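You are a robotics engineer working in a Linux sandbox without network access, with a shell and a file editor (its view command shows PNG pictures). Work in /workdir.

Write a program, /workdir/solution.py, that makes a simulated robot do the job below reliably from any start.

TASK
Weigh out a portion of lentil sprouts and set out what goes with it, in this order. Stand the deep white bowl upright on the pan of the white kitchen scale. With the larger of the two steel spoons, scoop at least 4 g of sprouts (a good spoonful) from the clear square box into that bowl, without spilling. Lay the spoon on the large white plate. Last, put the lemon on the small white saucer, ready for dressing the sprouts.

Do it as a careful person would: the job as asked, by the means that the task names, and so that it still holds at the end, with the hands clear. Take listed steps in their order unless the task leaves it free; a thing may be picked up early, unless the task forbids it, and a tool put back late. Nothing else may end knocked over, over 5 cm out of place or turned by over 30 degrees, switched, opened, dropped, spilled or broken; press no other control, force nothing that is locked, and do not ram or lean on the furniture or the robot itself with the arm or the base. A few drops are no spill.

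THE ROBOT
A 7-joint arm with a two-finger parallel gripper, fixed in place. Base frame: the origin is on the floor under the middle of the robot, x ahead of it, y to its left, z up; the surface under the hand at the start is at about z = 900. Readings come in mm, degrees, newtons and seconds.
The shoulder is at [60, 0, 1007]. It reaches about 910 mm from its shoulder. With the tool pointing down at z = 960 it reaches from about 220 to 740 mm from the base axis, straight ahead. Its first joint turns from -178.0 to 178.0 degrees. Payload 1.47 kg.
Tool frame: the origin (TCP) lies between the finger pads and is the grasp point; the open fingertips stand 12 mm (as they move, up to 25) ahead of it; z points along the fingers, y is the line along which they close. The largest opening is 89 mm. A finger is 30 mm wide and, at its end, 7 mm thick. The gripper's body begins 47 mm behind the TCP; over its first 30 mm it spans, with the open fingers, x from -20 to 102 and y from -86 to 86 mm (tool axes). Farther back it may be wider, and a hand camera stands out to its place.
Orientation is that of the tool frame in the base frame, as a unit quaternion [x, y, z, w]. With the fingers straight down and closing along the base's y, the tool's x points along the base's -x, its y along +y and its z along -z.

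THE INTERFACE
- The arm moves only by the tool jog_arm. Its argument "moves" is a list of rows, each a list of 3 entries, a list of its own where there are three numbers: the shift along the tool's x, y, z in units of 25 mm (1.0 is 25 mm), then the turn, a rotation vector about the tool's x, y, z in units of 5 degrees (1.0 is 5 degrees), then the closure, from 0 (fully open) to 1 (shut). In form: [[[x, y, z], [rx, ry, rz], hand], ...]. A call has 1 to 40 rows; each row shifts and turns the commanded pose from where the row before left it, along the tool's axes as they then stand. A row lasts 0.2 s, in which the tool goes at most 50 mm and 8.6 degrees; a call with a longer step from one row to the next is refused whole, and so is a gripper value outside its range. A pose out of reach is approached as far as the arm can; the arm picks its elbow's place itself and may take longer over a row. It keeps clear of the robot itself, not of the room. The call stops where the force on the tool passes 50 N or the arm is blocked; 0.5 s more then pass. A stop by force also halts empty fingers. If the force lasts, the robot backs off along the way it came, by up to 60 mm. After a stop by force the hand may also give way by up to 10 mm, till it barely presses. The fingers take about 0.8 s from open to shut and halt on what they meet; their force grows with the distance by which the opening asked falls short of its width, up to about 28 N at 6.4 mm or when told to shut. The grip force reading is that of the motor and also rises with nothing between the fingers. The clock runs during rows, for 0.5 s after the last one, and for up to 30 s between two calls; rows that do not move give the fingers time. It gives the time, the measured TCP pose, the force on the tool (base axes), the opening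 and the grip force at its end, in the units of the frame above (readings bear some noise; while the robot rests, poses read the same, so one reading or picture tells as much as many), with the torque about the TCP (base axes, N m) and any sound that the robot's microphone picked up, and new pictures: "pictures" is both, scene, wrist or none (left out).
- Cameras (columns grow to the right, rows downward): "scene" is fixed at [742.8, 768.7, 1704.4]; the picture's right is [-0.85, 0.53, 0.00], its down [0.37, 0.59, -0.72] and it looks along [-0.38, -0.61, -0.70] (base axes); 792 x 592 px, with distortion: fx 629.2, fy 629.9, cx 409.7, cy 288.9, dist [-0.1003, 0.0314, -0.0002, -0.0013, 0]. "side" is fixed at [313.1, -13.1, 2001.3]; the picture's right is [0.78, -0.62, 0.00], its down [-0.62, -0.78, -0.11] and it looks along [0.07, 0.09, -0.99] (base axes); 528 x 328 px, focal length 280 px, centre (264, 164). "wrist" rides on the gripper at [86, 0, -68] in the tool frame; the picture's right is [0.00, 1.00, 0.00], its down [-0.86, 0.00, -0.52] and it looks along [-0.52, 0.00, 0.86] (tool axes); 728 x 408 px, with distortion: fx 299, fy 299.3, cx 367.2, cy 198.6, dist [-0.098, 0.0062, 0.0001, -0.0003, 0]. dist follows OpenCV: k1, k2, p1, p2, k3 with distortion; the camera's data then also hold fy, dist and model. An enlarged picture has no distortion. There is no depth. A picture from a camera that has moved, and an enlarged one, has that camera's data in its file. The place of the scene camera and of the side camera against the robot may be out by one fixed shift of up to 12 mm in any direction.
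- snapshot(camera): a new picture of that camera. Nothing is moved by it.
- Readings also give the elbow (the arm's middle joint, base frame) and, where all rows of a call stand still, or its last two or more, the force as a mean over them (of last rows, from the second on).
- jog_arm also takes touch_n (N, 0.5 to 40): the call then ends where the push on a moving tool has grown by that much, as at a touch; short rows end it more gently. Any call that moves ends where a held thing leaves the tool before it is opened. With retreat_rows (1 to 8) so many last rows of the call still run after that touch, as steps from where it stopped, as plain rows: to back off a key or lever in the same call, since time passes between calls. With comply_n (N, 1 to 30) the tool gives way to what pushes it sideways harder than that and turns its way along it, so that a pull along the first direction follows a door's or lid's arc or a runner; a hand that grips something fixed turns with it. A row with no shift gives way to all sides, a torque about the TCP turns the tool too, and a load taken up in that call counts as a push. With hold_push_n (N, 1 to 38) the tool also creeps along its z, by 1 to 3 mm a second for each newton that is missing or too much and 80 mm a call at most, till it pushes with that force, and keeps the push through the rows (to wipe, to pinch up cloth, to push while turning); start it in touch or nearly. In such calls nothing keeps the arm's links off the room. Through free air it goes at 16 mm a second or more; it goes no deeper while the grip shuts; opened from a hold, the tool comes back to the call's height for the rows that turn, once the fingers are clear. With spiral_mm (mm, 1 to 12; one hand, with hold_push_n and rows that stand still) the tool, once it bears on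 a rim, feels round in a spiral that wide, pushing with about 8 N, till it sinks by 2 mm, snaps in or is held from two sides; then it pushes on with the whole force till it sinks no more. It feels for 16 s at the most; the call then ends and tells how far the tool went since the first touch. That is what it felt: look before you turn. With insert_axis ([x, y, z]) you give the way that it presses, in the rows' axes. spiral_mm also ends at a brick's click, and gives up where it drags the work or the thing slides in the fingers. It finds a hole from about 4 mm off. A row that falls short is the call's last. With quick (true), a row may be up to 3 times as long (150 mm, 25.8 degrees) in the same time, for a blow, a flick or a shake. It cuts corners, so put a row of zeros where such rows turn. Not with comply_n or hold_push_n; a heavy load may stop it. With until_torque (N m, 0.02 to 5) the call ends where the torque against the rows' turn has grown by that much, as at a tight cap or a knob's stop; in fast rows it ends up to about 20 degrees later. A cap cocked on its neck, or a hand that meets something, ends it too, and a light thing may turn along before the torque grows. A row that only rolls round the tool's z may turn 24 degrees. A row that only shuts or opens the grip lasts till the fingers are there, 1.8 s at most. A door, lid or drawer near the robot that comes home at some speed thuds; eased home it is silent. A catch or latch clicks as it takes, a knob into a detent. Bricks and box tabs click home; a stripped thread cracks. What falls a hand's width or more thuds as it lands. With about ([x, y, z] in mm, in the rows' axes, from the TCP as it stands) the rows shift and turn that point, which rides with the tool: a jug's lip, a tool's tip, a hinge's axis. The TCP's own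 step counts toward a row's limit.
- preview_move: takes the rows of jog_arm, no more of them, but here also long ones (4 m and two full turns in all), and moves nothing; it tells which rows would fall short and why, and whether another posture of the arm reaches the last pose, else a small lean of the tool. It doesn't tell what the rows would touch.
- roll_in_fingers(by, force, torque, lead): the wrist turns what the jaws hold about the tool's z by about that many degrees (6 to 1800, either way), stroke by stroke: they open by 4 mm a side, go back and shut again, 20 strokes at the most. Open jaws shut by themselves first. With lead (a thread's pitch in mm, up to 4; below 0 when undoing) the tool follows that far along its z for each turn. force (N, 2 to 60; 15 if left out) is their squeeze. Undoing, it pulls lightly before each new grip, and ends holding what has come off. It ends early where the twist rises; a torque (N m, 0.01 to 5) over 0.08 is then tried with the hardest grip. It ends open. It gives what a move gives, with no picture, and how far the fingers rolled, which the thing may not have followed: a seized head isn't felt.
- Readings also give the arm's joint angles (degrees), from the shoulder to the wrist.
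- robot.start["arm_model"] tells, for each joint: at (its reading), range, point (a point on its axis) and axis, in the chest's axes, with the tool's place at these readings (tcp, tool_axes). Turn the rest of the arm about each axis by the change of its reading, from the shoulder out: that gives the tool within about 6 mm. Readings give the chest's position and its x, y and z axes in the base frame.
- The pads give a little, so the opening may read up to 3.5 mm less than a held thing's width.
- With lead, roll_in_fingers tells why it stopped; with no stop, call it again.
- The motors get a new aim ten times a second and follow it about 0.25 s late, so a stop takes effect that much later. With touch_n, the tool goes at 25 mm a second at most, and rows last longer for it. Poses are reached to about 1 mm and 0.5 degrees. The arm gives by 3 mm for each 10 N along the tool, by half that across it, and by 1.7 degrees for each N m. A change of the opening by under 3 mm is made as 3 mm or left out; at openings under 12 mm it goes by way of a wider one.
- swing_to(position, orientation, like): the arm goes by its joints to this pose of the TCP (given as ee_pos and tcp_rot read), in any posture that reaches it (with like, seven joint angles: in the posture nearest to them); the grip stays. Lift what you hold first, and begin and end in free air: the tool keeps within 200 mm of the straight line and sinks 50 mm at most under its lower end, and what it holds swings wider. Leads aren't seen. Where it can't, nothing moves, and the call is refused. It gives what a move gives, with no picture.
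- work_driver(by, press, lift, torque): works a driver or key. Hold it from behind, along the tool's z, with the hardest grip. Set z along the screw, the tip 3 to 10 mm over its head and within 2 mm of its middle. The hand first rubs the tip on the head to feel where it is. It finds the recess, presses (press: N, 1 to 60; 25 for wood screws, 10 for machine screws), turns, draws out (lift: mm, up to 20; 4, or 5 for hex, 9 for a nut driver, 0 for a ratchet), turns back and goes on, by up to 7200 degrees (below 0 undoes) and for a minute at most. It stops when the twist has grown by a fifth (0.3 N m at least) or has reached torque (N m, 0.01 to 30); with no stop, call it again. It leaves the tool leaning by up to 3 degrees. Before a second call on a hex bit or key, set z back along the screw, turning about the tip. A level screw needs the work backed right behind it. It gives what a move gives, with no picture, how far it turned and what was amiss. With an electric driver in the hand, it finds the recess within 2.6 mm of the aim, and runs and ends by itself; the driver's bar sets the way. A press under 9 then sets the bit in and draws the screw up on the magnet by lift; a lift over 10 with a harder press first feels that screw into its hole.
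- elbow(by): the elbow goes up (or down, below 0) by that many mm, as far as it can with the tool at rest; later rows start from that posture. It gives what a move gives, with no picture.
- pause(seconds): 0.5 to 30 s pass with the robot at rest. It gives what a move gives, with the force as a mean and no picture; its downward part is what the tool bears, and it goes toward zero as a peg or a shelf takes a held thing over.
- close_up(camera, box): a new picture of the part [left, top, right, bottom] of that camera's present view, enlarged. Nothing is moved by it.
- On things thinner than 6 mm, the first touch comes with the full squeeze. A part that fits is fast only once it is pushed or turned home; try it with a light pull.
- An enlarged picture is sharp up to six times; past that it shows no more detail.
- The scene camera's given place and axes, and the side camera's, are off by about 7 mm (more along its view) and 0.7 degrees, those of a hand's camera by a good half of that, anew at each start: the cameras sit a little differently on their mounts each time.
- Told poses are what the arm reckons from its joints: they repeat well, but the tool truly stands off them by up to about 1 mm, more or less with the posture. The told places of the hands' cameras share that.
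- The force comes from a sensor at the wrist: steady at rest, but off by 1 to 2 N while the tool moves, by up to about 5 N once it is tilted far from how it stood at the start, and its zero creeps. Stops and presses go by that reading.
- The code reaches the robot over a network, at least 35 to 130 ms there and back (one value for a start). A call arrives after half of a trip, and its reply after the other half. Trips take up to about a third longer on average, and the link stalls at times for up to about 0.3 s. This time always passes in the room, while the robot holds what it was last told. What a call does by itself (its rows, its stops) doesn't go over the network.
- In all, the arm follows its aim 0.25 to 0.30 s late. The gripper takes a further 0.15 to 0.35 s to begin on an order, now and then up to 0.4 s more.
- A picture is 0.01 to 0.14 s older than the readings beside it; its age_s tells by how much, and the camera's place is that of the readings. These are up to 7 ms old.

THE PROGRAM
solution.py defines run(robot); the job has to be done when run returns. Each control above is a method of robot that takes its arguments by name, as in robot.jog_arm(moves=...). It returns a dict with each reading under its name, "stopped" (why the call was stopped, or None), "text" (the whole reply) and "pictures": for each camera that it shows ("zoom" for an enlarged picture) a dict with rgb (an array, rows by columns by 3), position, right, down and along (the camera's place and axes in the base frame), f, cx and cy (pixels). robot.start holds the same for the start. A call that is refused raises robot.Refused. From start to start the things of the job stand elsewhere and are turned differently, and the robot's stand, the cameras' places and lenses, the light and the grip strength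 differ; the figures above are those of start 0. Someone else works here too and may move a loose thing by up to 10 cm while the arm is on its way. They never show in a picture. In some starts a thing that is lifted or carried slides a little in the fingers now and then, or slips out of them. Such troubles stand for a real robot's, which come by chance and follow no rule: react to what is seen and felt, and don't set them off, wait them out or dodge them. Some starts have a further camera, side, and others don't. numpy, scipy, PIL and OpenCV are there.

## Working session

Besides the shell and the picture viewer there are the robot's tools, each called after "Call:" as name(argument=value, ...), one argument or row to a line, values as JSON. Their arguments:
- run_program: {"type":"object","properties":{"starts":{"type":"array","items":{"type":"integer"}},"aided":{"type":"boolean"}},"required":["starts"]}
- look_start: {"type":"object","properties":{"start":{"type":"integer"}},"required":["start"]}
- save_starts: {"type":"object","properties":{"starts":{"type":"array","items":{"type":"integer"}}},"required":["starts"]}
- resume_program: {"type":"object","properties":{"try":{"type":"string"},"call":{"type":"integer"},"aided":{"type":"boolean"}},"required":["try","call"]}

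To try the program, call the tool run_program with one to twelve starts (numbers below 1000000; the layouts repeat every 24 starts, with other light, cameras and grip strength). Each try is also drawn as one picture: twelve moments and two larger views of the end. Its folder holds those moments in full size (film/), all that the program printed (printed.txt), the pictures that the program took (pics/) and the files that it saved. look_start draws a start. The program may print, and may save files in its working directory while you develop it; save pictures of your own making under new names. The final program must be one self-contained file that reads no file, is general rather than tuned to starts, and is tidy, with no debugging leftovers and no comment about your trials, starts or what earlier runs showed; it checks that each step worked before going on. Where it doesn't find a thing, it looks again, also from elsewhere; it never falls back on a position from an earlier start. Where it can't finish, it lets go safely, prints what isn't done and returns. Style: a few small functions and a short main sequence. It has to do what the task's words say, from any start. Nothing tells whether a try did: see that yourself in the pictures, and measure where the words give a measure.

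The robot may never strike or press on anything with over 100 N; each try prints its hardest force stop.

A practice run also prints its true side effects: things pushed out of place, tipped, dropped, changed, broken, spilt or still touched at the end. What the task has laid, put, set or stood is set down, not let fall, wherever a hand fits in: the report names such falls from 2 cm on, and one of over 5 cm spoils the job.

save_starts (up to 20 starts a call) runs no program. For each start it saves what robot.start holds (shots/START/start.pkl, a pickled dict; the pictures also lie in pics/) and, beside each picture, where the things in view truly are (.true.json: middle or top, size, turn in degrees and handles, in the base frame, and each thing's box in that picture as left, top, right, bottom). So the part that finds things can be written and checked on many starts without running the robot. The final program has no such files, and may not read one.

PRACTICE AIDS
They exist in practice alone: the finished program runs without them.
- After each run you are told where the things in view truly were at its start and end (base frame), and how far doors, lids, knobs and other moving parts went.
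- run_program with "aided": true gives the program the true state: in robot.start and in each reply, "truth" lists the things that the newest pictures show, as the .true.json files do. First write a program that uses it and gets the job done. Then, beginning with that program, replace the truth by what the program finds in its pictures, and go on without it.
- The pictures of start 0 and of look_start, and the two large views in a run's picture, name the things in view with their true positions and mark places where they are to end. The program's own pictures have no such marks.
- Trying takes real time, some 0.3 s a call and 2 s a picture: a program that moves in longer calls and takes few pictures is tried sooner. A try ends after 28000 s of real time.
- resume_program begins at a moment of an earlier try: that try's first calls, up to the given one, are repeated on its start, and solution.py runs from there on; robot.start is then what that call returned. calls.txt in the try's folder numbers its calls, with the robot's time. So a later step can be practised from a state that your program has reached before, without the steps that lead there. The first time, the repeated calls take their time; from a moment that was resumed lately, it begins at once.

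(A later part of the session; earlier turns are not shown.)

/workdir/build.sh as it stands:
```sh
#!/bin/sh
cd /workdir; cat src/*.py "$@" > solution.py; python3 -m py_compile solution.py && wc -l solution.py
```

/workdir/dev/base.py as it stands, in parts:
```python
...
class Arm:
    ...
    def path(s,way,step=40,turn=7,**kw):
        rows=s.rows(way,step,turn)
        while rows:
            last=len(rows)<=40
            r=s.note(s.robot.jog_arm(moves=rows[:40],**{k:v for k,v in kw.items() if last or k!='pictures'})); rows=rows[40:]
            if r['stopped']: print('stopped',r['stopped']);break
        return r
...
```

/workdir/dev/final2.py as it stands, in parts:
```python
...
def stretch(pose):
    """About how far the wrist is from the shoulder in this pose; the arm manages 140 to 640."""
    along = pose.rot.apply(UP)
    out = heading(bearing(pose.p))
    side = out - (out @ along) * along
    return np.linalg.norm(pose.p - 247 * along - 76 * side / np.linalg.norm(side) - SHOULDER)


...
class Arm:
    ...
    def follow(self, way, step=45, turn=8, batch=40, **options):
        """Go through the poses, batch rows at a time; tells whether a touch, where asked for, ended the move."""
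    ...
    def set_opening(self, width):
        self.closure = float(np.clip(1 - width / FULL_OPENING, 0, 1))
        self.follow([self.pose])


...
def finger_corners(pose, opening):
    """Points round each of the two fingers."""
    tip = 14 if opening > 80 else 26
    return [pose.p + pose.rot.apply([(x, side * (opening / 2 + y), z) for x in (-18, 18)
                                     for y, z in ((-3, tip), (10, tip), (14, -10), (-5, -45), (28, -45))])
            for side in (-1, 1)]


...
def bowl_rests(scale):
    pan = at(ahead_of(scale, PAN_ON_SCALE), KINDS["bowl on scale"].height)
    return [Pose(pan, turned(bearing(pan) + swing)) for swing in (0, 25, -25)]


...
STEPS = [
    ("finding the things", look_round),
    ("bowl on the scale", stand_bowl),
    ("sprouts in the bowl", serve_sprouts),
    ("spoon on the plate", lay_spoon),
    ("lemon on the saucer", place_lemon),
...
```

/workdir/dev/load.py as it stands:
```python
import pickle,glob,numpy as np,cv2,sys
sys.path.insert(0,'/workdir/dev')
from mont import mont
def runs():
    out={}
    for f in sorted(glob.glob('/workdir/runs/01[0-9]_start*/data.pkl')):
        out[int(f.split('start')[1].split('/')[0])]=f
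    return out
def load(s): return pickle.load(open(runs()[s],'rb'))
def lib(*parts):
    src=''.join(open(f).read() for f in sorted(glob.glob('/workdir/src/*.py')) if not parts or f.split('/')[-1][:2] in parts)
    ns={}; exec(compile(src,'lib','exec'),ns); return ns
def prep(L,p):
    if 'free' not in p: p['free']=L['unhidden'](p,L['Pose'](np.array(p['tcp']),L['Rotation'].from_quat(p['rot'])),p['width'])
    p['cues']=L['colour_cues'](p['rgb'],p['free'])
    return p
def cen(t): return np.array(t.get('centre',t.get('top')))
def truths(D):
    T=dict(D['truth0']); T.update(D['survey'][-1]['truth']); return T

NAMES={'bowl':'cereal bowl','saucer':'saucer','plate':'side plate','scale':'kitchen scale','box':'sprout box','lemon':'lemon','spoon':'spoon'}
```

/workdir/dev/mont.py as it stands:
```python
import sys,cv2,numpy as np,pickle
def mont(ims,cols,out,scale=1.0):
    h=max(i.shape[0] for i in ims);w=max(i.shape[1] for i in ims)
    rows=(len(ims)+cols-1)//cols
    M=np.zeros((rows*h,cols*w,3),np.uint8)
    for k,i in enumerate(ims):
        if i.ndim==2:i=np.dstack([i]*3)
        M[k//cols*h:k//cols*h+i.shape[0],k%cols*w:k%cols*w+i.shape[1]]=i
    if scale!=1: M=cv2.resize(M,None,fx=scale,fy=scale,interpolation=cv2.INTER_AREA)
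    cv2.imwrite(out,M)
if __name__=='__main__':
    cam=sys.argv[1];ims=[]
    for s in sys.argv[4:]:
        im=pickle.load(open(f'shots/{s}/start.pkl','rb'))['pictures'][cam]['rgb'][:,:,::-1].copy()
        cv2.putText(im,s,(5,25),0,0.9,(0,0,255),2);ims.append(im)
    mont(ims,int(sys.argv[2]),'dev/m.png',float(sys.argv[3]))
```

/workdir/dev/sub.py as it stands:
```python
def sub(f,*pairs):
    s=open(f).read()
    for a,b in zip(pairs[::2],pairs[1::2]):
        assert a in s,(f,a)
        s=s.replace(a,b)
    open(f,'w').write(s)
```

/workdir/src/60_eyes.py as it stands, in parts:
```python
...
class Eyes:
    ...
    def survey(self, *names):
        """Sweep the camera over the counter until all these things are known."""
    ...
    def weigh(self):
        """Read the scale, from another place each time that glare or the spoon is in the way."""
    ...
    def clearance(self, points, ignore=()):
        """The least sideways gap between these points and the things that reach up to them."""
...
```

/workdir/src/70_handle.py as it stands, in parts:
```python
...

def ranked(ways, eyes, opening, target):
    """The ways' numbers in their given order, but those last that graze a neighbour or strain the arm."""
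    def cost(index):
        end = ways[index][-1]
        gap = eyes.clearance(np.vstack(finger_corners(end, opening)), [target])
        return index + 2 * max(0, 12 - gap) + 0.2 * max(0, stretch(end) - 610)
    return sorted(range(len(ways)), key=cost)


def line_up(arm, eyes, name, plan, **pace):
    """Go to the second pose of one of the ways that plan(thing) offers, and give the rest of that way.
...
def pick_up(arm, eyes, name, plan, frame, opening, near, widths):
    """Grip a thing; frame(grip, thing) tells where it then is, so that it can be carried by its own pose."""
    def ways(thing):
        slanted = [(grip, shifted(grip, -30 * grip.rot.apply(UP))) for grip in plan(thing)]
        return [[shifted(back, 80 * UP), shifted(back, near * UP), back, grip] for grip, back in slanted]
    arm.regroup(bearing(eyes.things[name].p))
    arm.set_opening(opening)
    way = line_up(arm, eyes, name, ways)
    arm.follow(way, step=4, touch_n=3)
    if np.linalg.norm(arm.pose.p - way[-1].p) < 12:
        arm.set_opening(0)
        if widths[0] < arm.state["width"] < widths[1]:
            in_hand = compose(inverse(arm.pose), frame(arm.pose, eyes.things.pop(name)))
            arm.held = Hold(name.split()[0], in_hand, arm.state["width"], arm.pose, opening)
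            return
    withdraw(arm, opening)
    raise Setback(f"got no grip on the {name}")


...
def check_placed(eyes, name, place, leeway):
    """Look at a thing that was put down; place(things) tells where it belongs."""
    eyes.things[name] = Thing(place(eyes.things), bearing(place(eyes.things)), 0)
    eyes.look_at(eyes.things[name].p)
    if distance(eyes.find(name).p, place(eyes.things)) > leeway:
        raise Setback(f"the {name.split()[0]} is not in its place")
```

```bash
cd /workdir && L=runs/033_start173/log.txt; n=$(grep -n "read 333" $L | head -1 | cut -d: -f1); head -24 $L | grep -E "see|mount"; tail -n +$n $L | cut -c1-170 | head -70; echo ======; L=runs/033_start176/log.txt; n=$(grep -n "read 333" $L | head -1 | cut -d: -f1); head -24 $L | grep -E "see spoon|mount"; tail -n +$n $L | cut -c1-170 | head -28
```

```text
  mount [2.6 0.4 1.5]
  see bowl r680 v7 0.81 [ 384. -141.] 0.0 err [-1.  1.]
  see scale r680 v7 0.71 [619. -82.] 0 err [-6.  0.]
  see display r10 v7 0.00 [719. -86.] 115 err None
  see spoon r680 v7 0.71 [287. 133.] 269 err [-2.  2.]
  see box r680 v7 0.72 [564. 148.] 85 err [-6. -2.]
  see plate r680 v7 0.80 [367. 418.] 0.0 err [-0. -4.]
  see lemon r680 v7 0.87 [392.  63.] 143 err [ 1. -2.]
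  see saucer r680 v7 0.82 [656. 390.] 0.0 err [-6. -7.]
  see bowl r130 v8 0.76 [ 387. -143.] 0.0 err [ 2. -1.]
  see bowl r30 v9 0.68 [ 385. -143.] 0.0 err [ 0. -1.]
  read 333
91.1 [  30  400 1180    0    0    0] [ 30 -11   0  94   0  98   0] F [0.1, 0.2, -0.1] w 33.4   
95.1 [  32  269 1038 -123  -30    0] [  2 -32  38 130  -6  94 124] F [-0.1, 0.5, -0.3] w 33.4   
  see spoon r130 v14 0.68 [291. 133.] 269 err [2. 2.]
97.5 [  32  272 1037 -123  -30    0] [  2 -31  38 130  -6  93 125] F [0.0, 0.1, -0.2] w 33.4   
101.2 [  32  272  965 -123  -30    0] [  2 -29  41 139  -5  82 129] F [0.0, 0.2, -0.1] w 33.4   touch
  MOVED spoon [289.0, 131.0, 909.0] -91.0 -> [334.0, 94.0, 909.0] -97.0 tilt 14
  see spoon r30 v15 0.30 [271. 157.] 357 err [-63.  63.]
104.2 [  32  272 1037 -123  -30    0] [  3 -31  37 129  -6  94 125] F [0.1, 0.0, -0.2] w 33.4   
105.2 [  32  272 1037 -123  -30   -1] [  3 -30  37 129  -6  94 124] F [-0.1, 0.0, -0.1] w 33.4   
  see spoon r130 v16 0.52 [338.  95.] 264 err [4. 1.]
108.2 [  18  292 1039 -114  -14    0] [  0 -34  21 134  -1  84 113] F [0.1, 0.1, -0.1] w 33.4   
  see spoon r130 v17 0.64 [337.  97.] 264 err [3. 3.]
110.6 [  18  291 1040 -114  -14    0] [  0 -34  22 133  -1  84 114] F [-0.2, 0.4, 0.0] w 33.4   
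114.3 [  18  292  967 -114  -14    0] [  0 -32  24 144   0  72 116] F [0.1, 0.2, 0.0] w 33.4   touch
  see spoon r30 v18 0.57 [336.  97.] 264 err [2. 3.]
117.4 [  18  291  952 -114  -14    0] [  0 -32  24 146   0  70 116] F [-0.2, 0.3, 0.2] w 33.4  stopped in row 6: the force on the tool changed by as much a touch
118.3 [  18  291  952 -114  -14    0] [  0 -32  24 146   0  70 116] F [0.1, 0.0, 0.2] w 33.4   
119.6 [  20  294  987 -116  -14    0] [  0 -33  24 141   0  76 116] F [0.3, 0.3, -0.2] w 33.4   
120.7 [  20  294 1046 -116  -14    0] [ -1 -34  22 132   0  86 114] F [0.2, 0.0, -0.1] w 33.4   
SETBACK got no grip on the spoon
121.8 [  20  294 1079 -116  -14    0] [ -1 -33  22 126  -1  91 113] F [0.2, 0.2, 0.0] w 33.4   
125.8 [  19  400 1180    0    0    0] [ 16 -11   3  94   1  98  -1] F [-0.1, 0.2, 0.0] w 33.4   
129.8 [  21  297 1037 -117  -30    0] [ -8 -27  39 127  -9  91 122] F [-0.2, 0.2, 0.1] w 33.4   
  see spoon r130 v19 0.64 [337.  96.] 264 err [3. 2.]
132.2 [  21  298 1037 -117  -30    0] [ -8 -27  38 127  -9  91 122] F [-0.1, 0.2, 0.0] w 33.4   
135.9 [  21  298  966 -117  -30    0] [ -8 -24  41 137  -9  80 127] F [0.1, 0.1, -0.2] w 33.4   touch
  see spoon r30 v20 0.64 [336.  96.] 264 err [2. 2.]
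139.5 [  20  295  946 -116  -30    0] [ -8 -24  41 140  -9  76 127] F [0.0, 0.0, 0.1] w 33.4  stopped in row 9: the force on the tool changed by as much a touch
140.4 [  20  295  946 -116  -30    0] [ -8 -24  41 140  -9  76 127] F [-0.2, 0.0, -0.1] w 33.4   
141.7 [  23  302  976 -118  -30    0] [ -8 -24  42 134  -9  82 127] F [0.0, 0.1, -0.3] w 33.4   
143.0 [  23  303 1037 -119  -30    0] [ -8 -26  40 126  -9  91 123] F [0.0, 0.1, -0.5] w 33.4   
SETBACK got no grip on the spoon
144.1 [  23  303 1080 -119  -30    0] [ -9 -26  39 119 -10  97 121] F [0.2, 0.1, -0.2] w 33.4   
148.2 [  19  400 1180    0    0    0] [ 17 -11   2  94   0  97   0] F [-0.1, 0.0, 0.0] w 33.4   
152.2 [  18  290 1039 -114  -14    0] [ -4 -35  24 133   0  85 112] F [0.1, -0.3, 0.1] w 33.4   
  see spoon r130 v21 0.61 [337.  97.] 264 err [3. 3.]
154.6 [  18  292 1039 -114  -14    0] [ -4 -34  24 133   0  84 112] F [-0.3, 0.1, -0.1] w 33.4   
158.3 [  18  291  966 -114  -14    0] [ -3 -34  26 144   2  72 114] F [0.2, -0.2, 0.0] w 33.4   touch
  see spoon r30 v22 0.55 [336.  97.] 264 err [2. 3.]
161.3 [  18  291  953 -114  -14    0] [ -4 -33  27 146   1  70 115] F [-0.4, 0.3, 0.0] w 33.4  stopped in row 6: the force on the tool changed by as much a touch
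162.2 [  18  290  953 -114  -14    0] [ -3 -33  27 146   1  70 115] F [0.0, 0.1, -0.1] w 33.4   
163.5 [  20  294  987 -116  -14    0] [ -3 -34  27 141   2  76 114] F [-0.1, 0.2, 0.0] w 33.4   
164.6 [  20  294 1047 -116  -14    0] [ -4 -34  25 132   1  86 112] F [-0.1, 0.1, -0.2] w 33.4   
SETBACK got no grip on the spoon
165.7 [  19  293 1080 -116  -14    0] [ -5 -34  24 126   0  91 112] F [-0.2, -0.1, -0.2] w 33.4   
169.6 [  19  400 1180    0    0    0] [ 18 -11   1  93   0  98   0] F [0.1, -0.1, -0.2] w 33.4   
173.7 [  21  298 1037 -117  -30    0] [ -8 -27  38 127  -9  91 122] F [-0.1, 0.1, -0.2] w 33.4   
  see spoon r130 v23 0.65 [337.  96.] 264 err [3. 2.]
176.0 [  21  298 1037 -117  -30    0] [ -8 -27  38 127  -9  91 122] F [0.0, 0.1, -0.1] w 33.4   
179.7 [  21  298  964 -117  -30    0] [ -8 -24  41 137  -9  80 128] F [-0.1, 0.2, 0.1] w 33.4   touch
  see spoon r30 v24 0.63 [336.  96.] 264 err [2. 2.]
183.2 [  20  294  944 -116  -30    0] [ -8 -24  41 140 -10  76 128] F [-0.8, 0.4, 0.1] w 33.1  stopped in row 8: the force on the tool changed by as much a touch
184.0 [  20  294  944 -116  -30    0] [ -8 -24  41 140 -10  76 128] F [-0.5, 0.2, 0.1] w 33.4   
185.3 [  23  302  975 -118  -30    0] [ -8 -23  41 134  -9  82 128] F [0.2, -0.1, 0.0] w 33.4   
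186.4 [  23  303 1035 -119  -30    0] [ -8 -25  39 126  -9  91 124] F [0.1, 0.0, -0.1] w 33.4   
SETBACK got no grip on the spoon
187.5 [  22  302 1080 -119  -30    0] [ -8 -26  38 119 -10  98 121] F [0.2, 0.2, -0.1] w 33.4   
191.7 [  19  400 1180    0    0    0] [ 17 -11   1  94   0  98   0] F [-0.1, 0.3, -0.1] w 33.4   
195.7 [  18  291 1039 -114  -14    0] [ -4 -35  24 134   0  84 111] F [-0.1, 0.1, 0.1] w 33.4   
  see spoon r130 v25 0.61 [337.  97.] 264 err [3. 3.]
198.0 [  18  292 1039 -115  -14    0] [ -4 -34  24 133   0  85 112] F [0.0, 0.2, 0.1] w 33.4   
201.7 [  18  291  968 -114  -14    0] [ -3 -34  26 144   2  72 114] F [0.0, 0.1, -0.1] w 33.4   touch
  see spoon r30 v26 0.56 [336.  97.] 264 err [2. 3.]
205.0 [  18  290  951 -114  -14    0] [ -3 -33  27 146   2  70 114] F [-0.5, 0.4, 0.2] w 33.4  stopped in row 7: the force on the tool changed by as much a touch
205.9 [  18  290  951 -114  -14    0] [ -3 -33  27 146   2  70 114] F [-0.4, 0.2, 0.2] w 33.4   
207.2 [  20  294  986 -116  -14    0] [ -3 -34  27 141   2  76 114] F [0.0, -0.1, -0.3] w 33.4   
208.3 [  19  293 1045 -115  -14    0] [ -4 -35  25 132   1  85 112] F [0.0, -0.1, -0.1] w 33.4   
SETBACK got no grip on the spoon
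209.4 [  19  293 1079 -115  -14    0] [ -5 -34  24 126   0  90 111] F [-0.2, 0.0, -0.1] w 33.4   
======
  mount [-4.7  4.1  2.4]
  see spoon r680 v7 0.71 [222. 358.] 200 err [ 1. -1.]
  read 333
87.0 [  66  400 1180    0    0    0] [ 67 -11  -1  94   0  98   0] F [0.6, -0.1, -0.2] w 34.1   
91.4 [  65  400 1037  135  -30    0] [  78    5  -26  100   18  101 -148] F [0.6, -0.2, 0.1] w 34.1   
  see spoon r130 v14 0.74 [222. 359.] 200 err [ 1. -0.]
93.4 [  65  402 1037  136  -30    0] [  78    6  -26   99   18  102 -148] F [0.4, -0.2, -0.1] w 34.1   
97.0 [ 65 401 964 135 -30   0] [  78    7  -24  109   19   90 -151] F [0.7, -0.5, 0.1] w 34.1   touch
  MOVED spoon [221.0, 359.0, 909.0] -160.0 -> [289.0, 351.0, 909.0] -159.0 tilt 0
  see spoon r30 v15 0.21 [232. 344.] 188 err [-57.  -7.]
99.8 [  65  401 1037  135  -30    0] [  76    5  -23  100   18  100 -148] F [0.6, -0.2, 0.0] w 34.1   
100.6 [  65  402 1038  136  -30    0] [  76    6  -23   99   18  101 -148] F [0.8, -0.4, 0.1] w 34.1   
  see spoon r130 v16 0.66 [289. 352.] 202 err [-0.  1.]
103.2 [  57  416 1039  144  -14    0] [  76   -2  -22  106    6   88 -149] F [0.6, -0.3, 0.1] w 34.1   
  see spoon r130 v17 0.64 [292. 352.] 201 err [3. 1.]
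105.3 [  57  417 1039  144  -14    0] [  76   -2  -22  106    6   88 -148] F [0.8, 0.0, 0.0] w 34.1   
108.8 [ 57 418 966 144 -14   0] [  74    0  -22  116    8   76 -151] F [0.6, -0.2, 0.1] w 34.1   touch
  see spoon r30 v18 0.59 [291. 352.] 201 err [2. 1.]
112.6 [ 58 412 930 144 -14   0] [  74    0  -21  121    8   70 -151] F [0.5, -0.2, 0.2] w 34.1   touch
113.9 [ 58 412 930 144 -14   0] [  74    0  -21  121    8   70 -151] F [0.3, 0.0, 0.2] w 6.8   
115.3 [ 58 412 950 144 -14   0] [  74   -1  -20  119    8   73 -150] F [0.5, -0.1, -0.4] w 6.8 spoon  
116.5 [  58  412 1030  143  -14    0] [  73   -3  -19  109    7   86 -148] F [0.6, -0.2, -0.7] w 6.8 spoon  
122.0 [  65  516 1080  -41  -14    0] [ 67  -1   2 103 -11  69  48] F [0.6, -0.2, -0.2] w 6.8 spoon  
  in hand spoon off [ 3.  0. -0.] tilt 3 w 6.8
  see box r130 v19 0.71 [363. 507.] 43 err [-5. -2.]
123.9 [  65  518 1080  -41  -14    0] [ 67  -1   2 102 -11  69  48] F [0.6, -0.1, -0.3] w 6.8 spoon  
126.5 [  62  547 1058  -38   24    0] [ 55  38   2  48  13 114  36] F [0.7, -0.2, 0.0] w 6.8 spoon  touch
  in hand spoon off [ 3.  1. -0.] tilt 38 w 6.8
  see box r30 v20 0.41 [365. 509.] 47 err [-3.  0.]
128.6 [  62  550 1011  -38   26    0] [ 54  38   2  55  13 108  34] F [0.6, -0.1, -0.2] w 6.8 spoon  
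```

```bash
cd /workdir && cat > dev/probe.py <<'EOF'
import numpy as np, cv2
def show(tag, r):
    sp=[t for t in r.get('truth') or [] if t['name']=='spoon']
    print(tag, 't',r['t'],r['ee_pos'],np.round(r['tcp_rot'],3),'w',r['width'],'gf',r['grasp_force'],'F',r['force'],r['stopped'],[(t['centre'],t['yaw'],t['tilt']) for t in sp])
def run(robot):
    show('start',robot.start)
    r=robot.jog_arm(moves=[[[0,0,0],[0,0,0],1.0]],pictures='wrist'); show('now',r)
    cv2.imwrite('a.png',r['pictures']['wrist']['rgb'][...,::-1])
    z=robot.close_up(camera='wrist',box=[267,200,467,408]); cv2.imwrite('b.png',z['pictures']['zoom']['rgb'][...,::-1])
EOF
cp dev/probe.py solution.py
```

```text
(no output)
```

Call:
resume_program(
  try="032_start173",
  call=79,
  aided=true,
)

```text
start 173: the program ran to its end; ended at 112 s after 2 calls; force stops 0; side effects: spoon is still touched; picture: runs/034_start173/film.png
truly, at the start (base frame, mm): cereal bowl middle [385.0, -142.0, 934.0], turned 84.0 degrees; kitchen scale pan top [643.0, -82.0, 918.0], turned -90.0 degrees; spoon middle [289.0, 131.0, 909.0], turned -91.0 degrees; sprout box middle [570.0, 150.0, 933.0], turned -90.0 degrees; side plate middle [367.0, 422.0, 910.0], turned -118.0 degrees; lemon middle [391.0, 65.0, 928.0], turned -33.0 degrees; saucer middle [662.0, 397.0, 909.0], turned 74.0 degrees
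truly, at the end (base frame, mm): cereal bowl middle [648.0, -82.0, 952.0], turned 17.0 degrees; kitchen scale pan top [643.0, -82.0, 918.0], turned -90.0 degrees; spoon middle [290.0, 131.0, 909.0], turned -92.0 degrees; sprout box middle [570.0, 150.0, 933.0], turned -90.0 degrees; side plate middle [367.0, 422.0, 910.0], turned -118.0 degrees; lemon middle [391.0, 65.0, 928.0], turned -33.0 degrees; saucer middle [662.0, 397.0, 909.0], turned 74.0 degrees; kitchen scale tare button middle [539.0, -137.0, 919.0], slid to -0.0 (shut 0.0, open 2.0); kitchen scale middle [625.0, -82.0, 909.0], turned -90.0 degrees
truly, parts that move: kitchen scale tare button slides from 0 (shut) to 2 (open) mm: -0 at the start, -0 to -0 on the way, -0 at the end; kettle switch turns from 0 (shut) to 14 (open) degrees: 0 at the start, 0 to 0 on the way, 0 at the end; dial turns from 0 (shut) to 355 (open) degrees: 0 at the start, 0 to 0 on the way, 0 at the end; kettle lid turns from 0 (shut) to 82 (open) degrees: -0 at the start, -0 to -0 on the way, -0 at the end
start t 110.6 [290.6, 127.1, 930.0] [-0.678  0.688 -0.181 -0.185] w 7.2 gf 26.6 F [0.2, 0.4, 0.1] None [([290.0, 131.0, 909.0], -92.0, 5)]
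now t 111.5 [290.6, 127.1, 930.0] [-0.678  0.688 -0.181 -0.185] w 7.2 gf 26.5 F [0.1, 0.3, 0.0] None [([290.0, 131.0, 909.0], -92.0, 5)]
```

Call:
resume_program(
  try="032_start173",
  call=80,
  aided=true,
)

```text
start 173: the program ran to its end; ended at 113 s after 2 calls; force stops 0; side effects: none; picture: runs/035_start173/film.png
truly, at the start (base frame, mm): cereal bowl middle [385.0, -142.0, 934.0], turned 84.0 degrees; kitchen scale pan top [643.0, -82.0, 918.0], turned -90.0 degrees; spoon middle [289.0, 131.0, 909.0], turned -91.0 degrees; sprout box middle [570.0, 150.0, 933.0], turned -90.0 degrees; side plate middle [367.0, 422.0, 910.0], turned -118.0 degrees; lemon middle [391.0, 65.0, 928.0], turned -33.0 degrees; saucer middle [662.0, 397.0, 909.0], turned 74.0 degrees
truly, at the end (base frame, mm): cereal bowl middle [648.0, -82.0, 952.0], turned 17.0 degrees; kitchen scale pan top [643.0, -82.0, 918.0], turned -90.0 degrees; spoon middle [292.0, 137.0, 909.0], turned -92.0 degrees; sprout box middle [570.0, 150.0, 933.0], turned -90.0 degrees; side plate middle [367.0, 422.0, 910.0], turned -118.0 degrees; lemon middle [391.0, 65.0, 928.0], turned -33.0 degrees; saucer middle [662.0, 397.0, 909.0], turned 74.0 degrees; kitchen scale tare button middle [539.0, -137.0, 919.0], slid to -0.0 (shut 0.0, open 2.0); kitchen scale middle [625.0, -82.0, 909.0], turned -90.0 degrees
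truly, parts that move: kitchen scale tare button slides from 0 (shut) to 2 (open) mm: -0 at the start, -0 to -0 on the way, -0 at the end
start t 112.4 [290.7, 127.4, 950.2] [-0.677  0.689 -0.181 -0.185] w 0.0 gf 22.3 F [-0.1, 0.0, -0.4] stopped in row 4: the held thing left the tool; the commanded pose is now the measured one [([292.0, 137.0, 909.0], -92.0, 0)]
now t 113.3 [290.6, 127.3, 950.0] [-0.677  0.689 -0.181 -0.185] w 0.0 gf 22.1 F [0.1, 0.0, -0.4] None [([292.0, 137.0, 909.0], -92.0, 0)]
```

```bash
cd /workdir && python3 - <<'EOF'
import glob,re
for f in sorted(glob.glob('runs/0[23]*/log.txt')):
    L=open(f).read().split('\n'); out=[]
    for i,l in enumerate(L):
        m=re.search(r' w ([\d.]+) spoon',l)
        if m and i and not any(re.search(r' w [\d.]+ spoon|in hand spoon|see|read|no way|MOVED|spoon tilt',x) for x in L[i-1:i]):
            g=re.search(r'\[([-\d ]+)\].* w ([\d.]+)',L[i-1]); q=g[1].split()
            out.append('grip(r%s z%s yaw%s lean%s w%s>%s)'%(q[1],q[2],q[3],q[4],g[2],m[1]))
        if 'SETBACK' in l and 'spoon' in l: out.append(l.replace('SETBACK the spoon ','!').replace('SETBACK ','!'))
        if 'MOVED spoon' in l and re.search(r'909.0\] \S+ -> .*909',l): out.append('MOVED')
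    if any('!' in o or o=='MOVED' for o in out) or not all(re.search(r'w6\.\d>6\.\d',o) for o in out): print(f[5:-8],*out)
print(len(glob.glob('runs/0[23]*/log.txt')))
EOF
ls runs/034_start173 runs/034_start173/pics
```

```text
021_start79 grip(r388 z932 yaw-12 lean-22 w7.2>7.2)
021_start83 grip(r308 z931 yaw-23 lean-30 w7.3>7.3)
021_start84 grip(r441 z931 yaw0 lean-30 w7.3>7.3)
021_start85 !slipped out of the fingers MOVED grip(r345 z931 yaw177 lean-30 w6.6>6.6)
021_start86 grip(r316 z930 yaw-6 lean-22 w7.3>7.3)
021_start87 grip(r362 z930 yaw-30 lean-14 w7.3>7.3)
021_start89 grip(r321 z931 yaw-14 lean-30 w7.2>7.2)
021_start91 grip(r393 z930 yaw-53 lean-30 w7.2>7.2)
022_start76 grip(r393 z930 yaw142 lean-30 w7.3>7.3)
022_start84 grip(r443 z931 yaw0 lean-30 w7.3>7.3)
023_start76 grip(r389 z931 yaw143 lean-30 w7.3>7.3)
023_start84 grip(r443 z930 yaw1 lean-30 w7.3>7.3)
023_start94 grip(r438 z930 yaw-42 lean-30 w7.2>7.2)
runs/034_start173:
a.png
b.png
calls.txt
film
film.png
pics
printed.txt
solution.py

runs/034_start173/pics:
099_wrist.json
099_wrist.png
100_zoom.json
100_zoom.pngTraceback (most recent call last):
  File "<stdin>", line 7, in <module>
TypeError: 'NoneType' object is not subscriptable
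```

```bash
cd /workdir && cat > dev/grips.py <<'EOF'
import glob,re,sys
for f in sorted(sum([glob.glob('runs/%s*/log.txt'%a) for a in sys.argv[1:]],[])):
    L=[l for l in open(f).read().split('\n')]; out=[]; prev=None
    for l in L:
        m=re.match(r'[\d.]+ \[([-\d ]+)\].* w ([\d.]+) (\w*)',l)
        if m:
            if m[3]=='spoon' and prev and prev[3]!='spoon':
                q=prev[1].split(); out.append('grip(r%s z%s yaw%s lean%s w%s>%s)'%(q[1],q[2],q[3],q[4],prev[2],m[2]))
            prev=m
        if 'SETBACK' in l and 'spoon' in l: out.append(l.replace('SETBACK the spoon ','!').replace('SETBACK ','!')[:12]+'@z%s,w%s'%(prev[1].split()[2],prev[2]))
        if 'MOVED spoon' in l and re.search(r'909.0\] \S+ -> .*909',l): out.append('MOVED(%s)'%l.split()[-1])
    if any('!' in o or 'MOVED' in o for o in out) : print(f[5:-8],*out)
EOF
python3 dev/grips.py 02 03; ls runs/0[23]*/log.txt | wc -l; python3 - <<'EOF'
import cv2,numpy as np
a=cv2.imread('/workdir/runs/034_start173/a.png'); b=cv2.imread('/workdir/runs/034_start173/b.png')
b=cv2.resize(b,(int(b.shape[1]*408/b.shape[0]),408)); cv2.imwrite('/workdir/dev/m.png',np.hstack([a,b]))
EOF
```

```text
021_start85 !slipped out@z930,w6.6 MOVED(0) grip(r345 z931 yaw177 lean-30 w6.6>6.6)
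023_start96 grip(r311 z931 yaw-4 lean-30 w7.1>7.1) !slid in the@z1017,w5.9 grip(r298 z930 yaw2 lean-30 w7.1>7.1) !slid in the@z950,w7.1 !slipped out@z1030,w0.0 grip(r227 z930 yaw8 lean-22 w7.1>7.1)
024_start96 grip(r311 z931 yaw-6 lean-30 w7.1>7.1) !slipped out@z952,w7.1 MOVED(14) grip(r288 z930 yaw-6 lean-30 w7.1>7.1)
024_start99 !lost sight @z1109,w33.5 !lost sight @z1108,w34.1 !lost sight @z1108,w33.5 !lost sight @z1108,w33.5 !lost sight @z1107,w34.1 !lost sight @z1107,w33.5
025_start109 !slipped out@z930,w7.2 grip(r342 z931 yaw176 lean-30 w6.7>6.7)
025_start112 MOVED(4) grip(r388 z931 yaw-165 lean-30 w7.2>7.2)
025_start116 MOVED(14) grip(r382 z930 yaw-3 lean-14 w6.8>6.8)
026_start120 grip(r311 z930 yaw-5 lean-30 w7.1>7.1) grip(r314 z932 yaw-4 lean-30 w7.1>7.1) !forced redo@z1100,w32.8 grip(r582 z940 yaw1 lean-30 w7.1>7.1)
026_start121 grip(r303 z930 yaw139 lean-30 w6.9>6.9) grip(r303 z931 yaw139 lean-30 w6.9>6.9) !forced redo@z1103,w32.9 grip(r536 z939 yaw0 lean-30 w6.9>6.9)
026_start140 grip(r345 z930 yaw-9 lean-30 w7.8>7.8) grip(r344 z931 yaw-10 lean-30 w7.8>7.8) !forced redo@z1100,w32.9 grip(r574 z940 yaw0 lean-30 w7.0>7.0)
029_start148 grip(r392 z931 yaw143 lean-30 w6.7>6.7) grip(r394 z931 yaw144 lean-30 w6.7>6.7) grip(r396 z930 yaw144 lean-30 w6.7>6.7) grip(r399 z930 yaw144 lean-30 w6.7>6.7) grip(r400 z930 yaw145 lean-30 w6.7>6.7) !slipped out@z1030,w6.0 MOVED(17) grip(r452 z931 yaw116 lean-22 w6.7>6.7) !slipped out@z951,w6.7
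033_start173 MOVED(14) !got no grip@z1046,w33.4 !got no grip@z1037,w33.4 !got no grip@z1047,w33.4 !got no grip@z1035,w33.4 !got no grip@z1045,w33.4 !got no grip@z1034,w33.4
033_start176 MOVED(0) grip(r412 z930 yaw144 lean-14 w6.8>6.8)
56
```

View /workdir/dev/m.png

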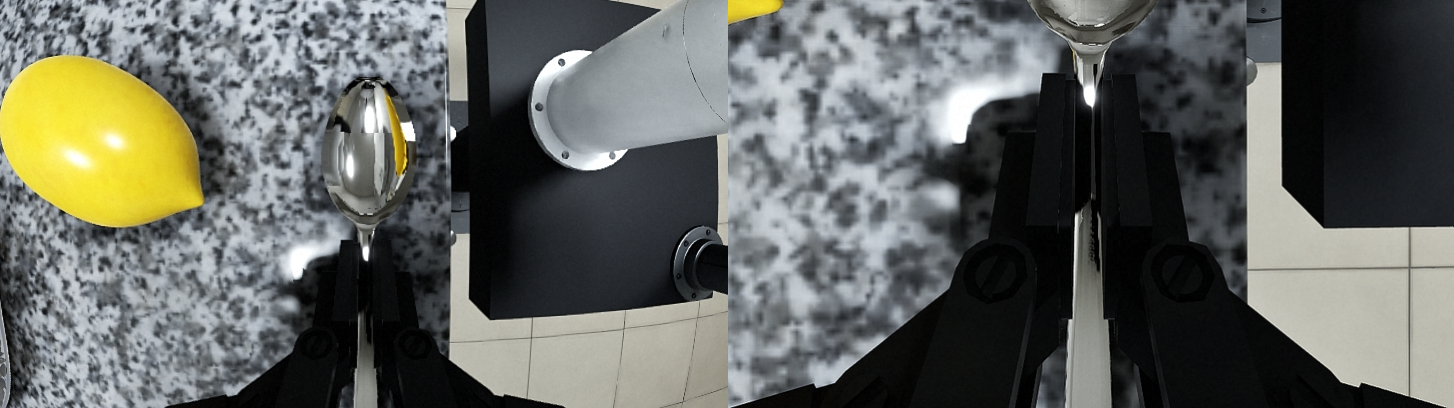

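```bash
cd /workdir && python3 - <<'EOF'
import glob,re,numpy as np
E=[]
for f in sorted(glob.glob('runs/0[23]*/log.txt')):
    for l in open(f):
        m=re.match(r'\s+see spoon r130 v\d+ ([\d.]+) \[.*?\] (\S+) err \[(.*)\]',l)
        if m and float(m[1])>0.41:
            e=np.array(m[3].split(),float); y=np.radians(float(m[2])); E.append((e@[np.cos(y),np.sin(y)],e@[-np.sin(y),np.cos(y)]))
        if 'MOVED' in l and re.search(r'\[\S+ \S+ (9\d\d).0\] \S+ -> \[\S+ \S+ \1.0\]',l): print(f[5:-8],l.strip())
E=np.array(E); print(len(E),'along',np.percentile(E[:,0],[0,5,50,95,100]).round(1),'across',np.percentile(E[:,1],[0,5,50,95,100]).round(1))
EOF
python3 - <<'EOF'
import json,glob
T=json.load(open(sorted(glob.glob('/workdir/shots/0/pics/*scene*.true.json'))[0])); T=T if isinstance(T,list) else T.get('things',T)
for t in T:
    if t['name'] in('spoon','lemon','sprout box','side plate','cereal bowl','saucer'): print(t)
EOF
```

```text
021_start79 MOVED cereal bowl [496.0, 156.0, 934.0] 134.0 -> [514.0, 109.0, 934.0] 133.0 tilt 0
021_start85 MOVED spoon [252.0, 286.0, 909.0] -127.0 -> [255.0, 289.0, 909.0] -127.0 tilt 0
022_start91 MOVED cereal bowl [386.0, 204.0, 934.0] 58.0 -> [388.0, 283.0, 934.0] 60.0 tilt 0
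024_start104 MOVED cereal bowl [366.0, 144.0, 934.0] -141.0 -> [440.0, 176.0, 934.0] -139.0 tilt 0
024_start105 MOVED cereal bowl [380.0, 156.0, 934.0] 62.0 -> [430.0, 239.0, 934.0] 63.0 tilt 0
024_start107 MOVED cereal bowl [404.0, -239.0, 934.0] -80.0 -> [358.0, -325.0, 934.0] -78.0 tilt 0
024_start96 MOVED spoon [370.0, 30.0, 909.0] 0.0 -> [343.0, 31.0, 909.0] -1.0 tilt 14
024_start99 MOVED cereal bowl [154.0, -297.0, 934.0] -47.0 -> [135.0, -363.0, 934.0] -48.0 tilt 0
025_start112 MOVED spoon [381.0, 250.0, 909.0] -111.0 -> [307.0, 302.0, 909.0] -115.0 tilt 4
025_start114 MOVED cereal bowl [478.0, 142.0, 934.0] 32.0 -> [506.0, 74.0, 934.0] 30.0 tilt 0
025_start116 MOVED spoon [382.0, 130.0, 909.0] 13.0 -> [427.0, 61.0, 909.0] 5.0 tilt 14
025_start99 MOVED cereal bowl [154.0, -297.0, 934.0] -47.0 -> [155.0, -375.0, 934.0] -46.0 tilt 0
029_start148 MOVED spoon [204.0, 377.0, 909.0] -147.0 -> [242.0, 417.0, 909.0] -176.0 tilt 17
033_start173 MOVED spoon [289.0, 131.0, 909.0] -91.0 -> [334.0, 94.0, 909.0] -97.0 tilt 14
033_start176 MOVED spoon [221.0, 359.0, 909.0] -160.0 -> [289.0, 351.0, 909.0] -159.0 tilt 0
87 along [-130.8   -5.1   -2.2    0.4    1. ] across [-3.7 -2.7  0.   2.7  4.2]
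{'name': 'cereal bowl', 'centre': [369.0, -221.0, 934.0], 'size': [150.0, 148.0, 68.0], 'yaw': -104.0, 'tilt': 0, 'foot_top_z': [900.0, 968.0], 'box': [271, 168, 347, 226]}
{'name': 'spoon', 'centre': [370.0, 30.0, 909.0], 'size': [189.0, 39.0, 18.0], 'yaw': 0.0, 'tilt': 0, 'foot_top_z': [900.0, 918.0], 'handles': [[344.0, 30.0, 908.0]], 'box': [322, 267, 416, 306]}
{'name': 'sprout box', 'centre': [570.0, 50.0, 933.0], 'size': [176.0, 176.0, 66.0], 'yaw': -90.0, 'tilt': 0, 'foot_top_z': [900.0, 966.0], 'box': [209, 271, 328, 377]}
{'name': 'side plate', 'centre': [391.0, 477.0, 910.0], 'size': [200.0, 197.0, 20.0], 'yaw': -77.0, 'tilt': 0, 'foot_top_z': [900.0, 920.0], 'box': [444, 415, 591, 549]}
{'name': 'lemon', 'centre': [406.0, -50.0, 928.0], 'size': [84.0, 58.0, 57.0], 'yaw': -163.0, 'tilt': 0, 'foot_top_z': [900.0, 957.0], 'box': [315, 240, 353, 277]}
{'name': 'saucer', 'centre': [557.0, 246.0, 909.0], 'size': [150.0, 150.0, 19.0], 'yaw': -105.0, 'tilt': 0, 'foot_top_z': [900.0, 919.0], 'box': [281, 372, 382, 457]}
```

```bash
cd /workdir && grep -l . runs/0[23]*/log.txt | xargs grep -E "see spoon r130.*err \[ ?-?[0-9]{2,3}\.|see spoon r130.*err \[.* -?[0-9]{2,3}\.\]" | awk '$5>0.41' | cut -c1-140; cat > dev/crowd.py <<'EOF'
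import sys,json; sys.path.insert(0,'/workdir/dev')
from load import *
L=lib(); H=L['heading']; C=L['CIRCLE']; rng=np.random.default_rng(0)
def T(s):
    out={}
    for f in glob.glob('/workdir/shots/%d/pics/*.true.json'%s):
        t=json.load(open(f)); t=t if isinstance(t,list) else t.get('things',t)
        out.update({x['name']:x for x in t})
    return out
def poly(c,yaw,pts): return (np.array(c[:2])+pts@np.array([H(yaw)[:2],H(yaw+90)[:2]])).astype(np.float32)
def gap(P,pts): return min(-cv2.pointPolygonTest(P,(float(x),float(y)),True) for x,y in pts)
R=[]
for s in range(24):
    t=T(s)
    if not all(k in t for k in('spoon','lemon','sprout box','side plate')): continue
    O={'lemon':poly(t['lemon']['centre'],t['lemon']['yaw'],C*[41,29]),'box':poly(t['sprout box']['centre'],t['sprout box']['yaw'],L['rounded'](176,176,55)),'plate':poly(t['side plate']['centre'],0,C*100)}
    body=np.vstack([L['SPOON'][0][::4],[(x,y) for x in range(-94,40,8) for y in(-4,4)]])
    for _ in range(150):
        c=np.array(t['spoon']['centre'])+rng.uniform(50,100)*H(rng.uniform(0,360)); yaw=t['spoon']['yaw']
        if min(gap(P,poly(c,yaw,body)) for P in O.values())<3: continue
        R.append([[gap(P,poly(c,yaw,np.array([(a+x,0) for x in(-15,0,15)]))) for P in O.values()] for a in(4,-16,-36,14)])
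R=np.array(R); print(R.shape)
for op in(34,20):
    need=op/2+np.array([13,28,8]); bad=R<need
    print(op,'blocked by lemon/box/plate',bad[:,0].mean(0).round(3),'any',bad[:,0].any(1).mean().round(3),'with -20',bad[:,:2].any(2).all(1).mean().round(3),'with -40',bad[:,:3].any(2).all(1).mean().round(3),'+10 too',bad.any(2).all(1).mean().round(3))
EOF
python3 dev/crowd.py
```

```text
runs/024_start99/log.txt:  see spoon r130 v65 0.42 [264. -80.] 348 err [-128.   27.]
runs/024_start99/log.txt:  see spoon r130 v69 0.29 [266. -78.] 346 err [-126.   29.]
(2120, 4, 3)
34 blocked by lemon/box/plate [0.045 0.023 0.009] any 0.076 with -20 0.069 with -40 0.057 +10 too 0.048
20 blocked by lemon/box/plate [0.026 0.014 0.001] any 0.041 with -20 0.035 with -40 0.029 +10 too 0.024
```

```bash
cd /workdir && sed -n '66,140p' runs/032_start176/calls.txt | grep -v preview | awk '{printf "%s:%s%s ", $1,$2,($4=="jog_arm"?"":"("$4")")}'; cat > solution.py <<'EOF'
import numpy as np, cv2
def run(robot):
    r=robot.start; print(r['ee_pos'],r['width'],r['force'],r['stopped'])
    r=robot.snapshot(camera='wrist'); cv2.imwrite('a.png',r['pictures']['wrist']['rgb'][...,::-1])
EOF
```

```text
66:79.7 67:80.4 69:81.7 70:82.5 71:82.9(close_up) 72:84.7(swing_to) 73:85.9 75:90.1 76:90.9 78:92.2 79:95.8 80:96.5 81:98.5 83:99.3 84:100.1 86:101.6 87:102.4 89:103.8 90:107.3 91:108.1 92:109.9 93:110.6 94:111.8 95:113.0 96:113.8 97:117.8(swing_to) 98:118.5 100:123.2 101:123.9 103:125.2 104:128.8 105:129.6 106:131.1 107:131.9 108:133.1 109:134.2 110:135.2 111:139.1(swing_to) 112:139.8 114:144.4 115:145.2 117:146.6 118:150.1 119:150.9 120:152.5 121:153.2 122:154.4 123:155.6 124:156.3 125:160.2(swing_to) 126:161.0 128:165.6 129:166.4 131:167.7 132:171.3 133:172.0 134:173.7 135:174.5 136:175.7 137:176.8 138:177.6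 139:181.5(swing_to) 140:182.3 
```

Call:
resume_program(
  try="032_start176",
  call=106,
  aided=true,
)

```text
start 176: the program ran to its end; ended at 131 s after 1 calls; force stops 0; side effects: lemon is still touched; picture: runs/036_start176/film.png
truly, at the start (base frame, mm): cereal bowl middle [366.0, 144.0, 934.0], turned -141.0 degrees; kitchen scale pan top [583.0, 397.0, 918.0], turned -45.0 degrees; spoon middle [221.0, 359.0, 909.0], turned -160.0 degrees; sprout box middle [368.0, 509.0, 933.0], turned -45.0 degrees; side plate middle [65.0, 501.0, 910.0], turned 51.0 degrees; lemon middle [293.0, 279.0, 928.0], turned 39.0 degrees; saucer middle [137.0, 759.0, 909.0], turned 121.0 degrees
truly, at the end (base frame, mm): cereal bowl middle [584.0, 401.0, 952.0], turned 154.0 degrees; kitchen scale pan top [583.0, 397.0, 918.0], turned -45.0 degrees; spoon middle [269.0, 328.0, 909.0], turned -149.0 degrees; sprout box middle [368.0, 509.0, 933.0], turned -45.0 degrees; side plate middle [65.0, 501.0, 910.0], turned 51.0 degrees; lemon middle [293.0, 279.0, 928.0], turned 38.0 degrees; saucer middle [137.0, 759.0, 909.0], turned 121.0 degrees; kitchen scale tare button middle [549.0, 284.0, 919.0], slid to -0.0 (shut 0.0, open 2.0); kitchen scale middle [571.0, 384.0, 909.0], turned -45.0 degrees
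truly, parts that move: kitchen scale tare button slides from 0 (shut) to 2 (open) mm: -0 at the start, -0 to -0 on the way, -0 at the end; kettle switch turns from 0 (shut) to 14 (open) degrees: 0 at the start, 0 to 0 on the way, 0 at the end; dial turns from 0 (shut) to 355 (open) degrees: 0 at the start, 0 to 0 on the way, 0 at the end; kettle lid turns from 0 (shut) to 82 (open) degrees: -0 at the start, -0 to -0 on the way, -0 at the end
[275.0, 330.2, 962.0] 34.1 [0.4, 0.2, 1.5] stopped in row 3: the force on the tool changed by as much as was asked; the commanded pose now lies on the row's line, as far along as the tool got
```

```bash
cd /workdir && python3 - <<'EOF'
import sys; sys.path.insert(0,'dev')
from sub import sub
sub('src/70_handle.py',
'''        gap = eyes.clearance(np.vstack(finger_corners(end, opening)), [target])
        return index + 2 * max(0, 12 - gap) + 0.2 * max(0, stretch(end) - 610)
''','''        return index + 2 * max(0, 12 - finger_room(eyes, end, opening, target)) + 0.2 * max(0, stretch(end) - 610)
''',
'''def ranked(ways''','''def finger_room(eyes, pose, opening, target):
    """The gap between the fingers in this pose and the target's neighbours."""
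    return eyes.clearance(np.vstack(finger_corners(pose, opening)), [target])


def ranked(ways''',
'''    way = line_up(arm, eyes, name, ways)
    arm.follow(way, step=4, touch_n=3)
''','''    way = line_up(arm, eyes, name, ways)
    room = finger_room(eyes, way[-1], opening, name)
    if room < -2:
        opening = max(opening + 2 * room, widths[1] + 6)
        arm.set_opening(opening)
    arm.follow(way, step=4, touch_n=3)
''')
EOF
cat > dev/fromspoon.py <<'EOF'


def _late(arm, eyes):
    eyes.survey("scale", "spoon", "box", "plate", "lemon", "saucer")
    check_placed(eyes, "bowl on scale", lambda things: bowl_rests(things["scale"])[0].p, 25)
    eyes.tare = eyes.weigh()
STEPS[:2] = [("late", _late)]
EOF
./build.sh dev/debug.py dev/fromspoon.py; sed -n '66,84p' runs/033_start173/calls.txt | awk '{printf "%s:%s%s ", $1,$2,($4=="jog_arm"?"":"("$4")")}'
```

```text
950 solution.py
66:86.5 67:87.4 68:88.0(close_up) 69:89.8(swing_to) 70:91.1 71:91.2(preview_move) 72:95.1 73:96.0 74:96.7(preview_move) 75:97.5 76:101.2 77:102.1 78:104.2 79:104.3(preview_move) 80:105.2 81:106.1 82:106.7(preview_move) 83:108.2 84:109.1 
```

Call:
resume_program(
  try="033_start173",
  call=81,
  aided=true,
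)

```text
start 173: the program ran to its end; ended at 390 s after 181 calls; force stops 0; side effects: none; picture: runs/037_start173/film.png
truly, at the start (base frame, mm): cereal bowl middle [385.0, -142.0, 934.0], turned 84.0 degrees; kitchen scale pan top [643.0, -82.0, 918.0], turned -90.0 degrees; spoon middle [289.0, 131.0, 909.0], turned -91.0 degrees; sprout box middle [570.0, 150.0, 933.0], turned -90.0 degrees; side plate middle [367.0, 422.0, 910.0], turned -118.0 degrees; lemon middle [391.0, 65.0, 928.0], turned -33.0 degrees; saucer middle [662.0, 397.0, 909.0], turned 74.0 degrees
truly, at the end (base frame, mm): cereal bowl middle [649.0, -84.0, 952.0], turned 18.0 degrees; kitchen scale pan top [643.0, -82.0, 918.0], turned -90.0 degrees; spoon middle [370.0, 422.0, 923.0], turned 49.0 degrees; sprout box middle [570.0, 150.0, 933.0], turned -90.0 degrees; side plate middle [367.0, 422.0, 910.0], turned -118.0 degrees; lemon middle [654.0, 393.0, 933.0], turned 27.0 degrees; saucer middle [662.0, 397.0, 909.0], turned 74.0 degrees; bottle cap middle [734.0, 543.0, 1086.0], turned -70.0 degrees; oil bottle middle [734.0, 543.0, 996.0], turned -70.0 degrees; box lid middle [870.0, 250.0, 905.0], turned -90.0 degrees
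truly, parts that move: kitchen scale tare button slides from 0 (shut) to 2 (open) mm: -0 at the start, -0 to -0 on the way, -0 at the end; kettle switch turns from 0 (shut) to 14 (open) degrees: 0 at the start, 0 to 0 on the way, 0 at the end; dial turns from 0 (shut) to 355 (open) degrees: 0 at the start, 0 to 0 on the way, 0 at the end; kettle lid turns from 0 (shut) to 82 (open) degrees: -0 at the start, -0 to -0 on the way, -0 at the end
Setback: got no grip on the spoon
Setback: the spoon slid in the fingers
5 g of sprouts in the bowl
Done.
```

Call:
resume_program(
  try="032_start176",
  call=84,
  aided=true,
)

```text
start 176: the program ran to its end; ended at 258 s after 111 calls; force stops 0; side effects: none; picture: runs/038_start176/film.png
truly, at the start (base frame, mm): cereal bowl middle [366.0, 144.0, 934.0], turned -141.0 degrees; kitchen scale pan top [583.0, 397.0, 918.0], turned -45.0 degrees; spoon middle [221.0, 359.0, 909.0], turned -160.0 degrees; sprout box middle [368.0, 509.0, 933.0], turned -45.0 degrees; side plate middle [65.0, 501.0, 910.0], turned 51.0 degrees; lemon middle [293.0, 279.0, 928.0], turned 39.0 degrees; saucer middle [137.0, 759.0, 909.0], turned 121.0 degrees
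truly, at the end (base frame, mm): cereal bowl middle [584.0, 401.0, 952.0], turned 154.0 degrees; kitchen scale pan top [583.0, 397.0, 918.0], turned -45.0 degrees; spoon middle [64.0, 501.0, 922.0], turned 91.0 degrees; sprout box middle [368.0, 509.0, 933.0], turned -45.0 degrees; side plate middle [65.0, 501.0, 910.0], turned 51.0 degrees; lemon middle [136.0, 756.0, 932.0], turned 83.0 degrees; saucer middle [137.0, 759.0, 909.0], turned 120.0 degrees; bottle cap middle [205.0, 903.0, 1086.0], turned -25.0 degrees; oil bottle middle [205.0, 903.0, 996.0], turned -25.0 degrees; tumbler middle [-35.0, 955.0, 946.0], turned -45.0 degrees
truly, parts that move: kitchen scale tare button slides from 0 (shut) to 2 (open) mm: -0 at the start, -0 to -0 on the way, -0 at the end; kettle switch turns from 0 (shut) to 14 (open) degrees: 0 at the start, 0 to 0 on the way, 0 at the end; dial turns from 0 (shut) to 355 (open) degrees: 0 at the start, 0 to 0 on the way, 0 at the end; kettle lid turns from 0 (shut) to 82 (open) degrees: -0 at the start, -0 to -0 on the way, -0 at the end; top counter drawer slides from 0 (shut) to 475 (open) mm: 0 at the start, 0 to 0 on the way, 0 at the end; mill head turns from 0 (shut) to 360 (open) degrees: 0 at the start, 0 to 0 on the way, 0 at the end
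7 g of sprouts in the bowl
Done.
```

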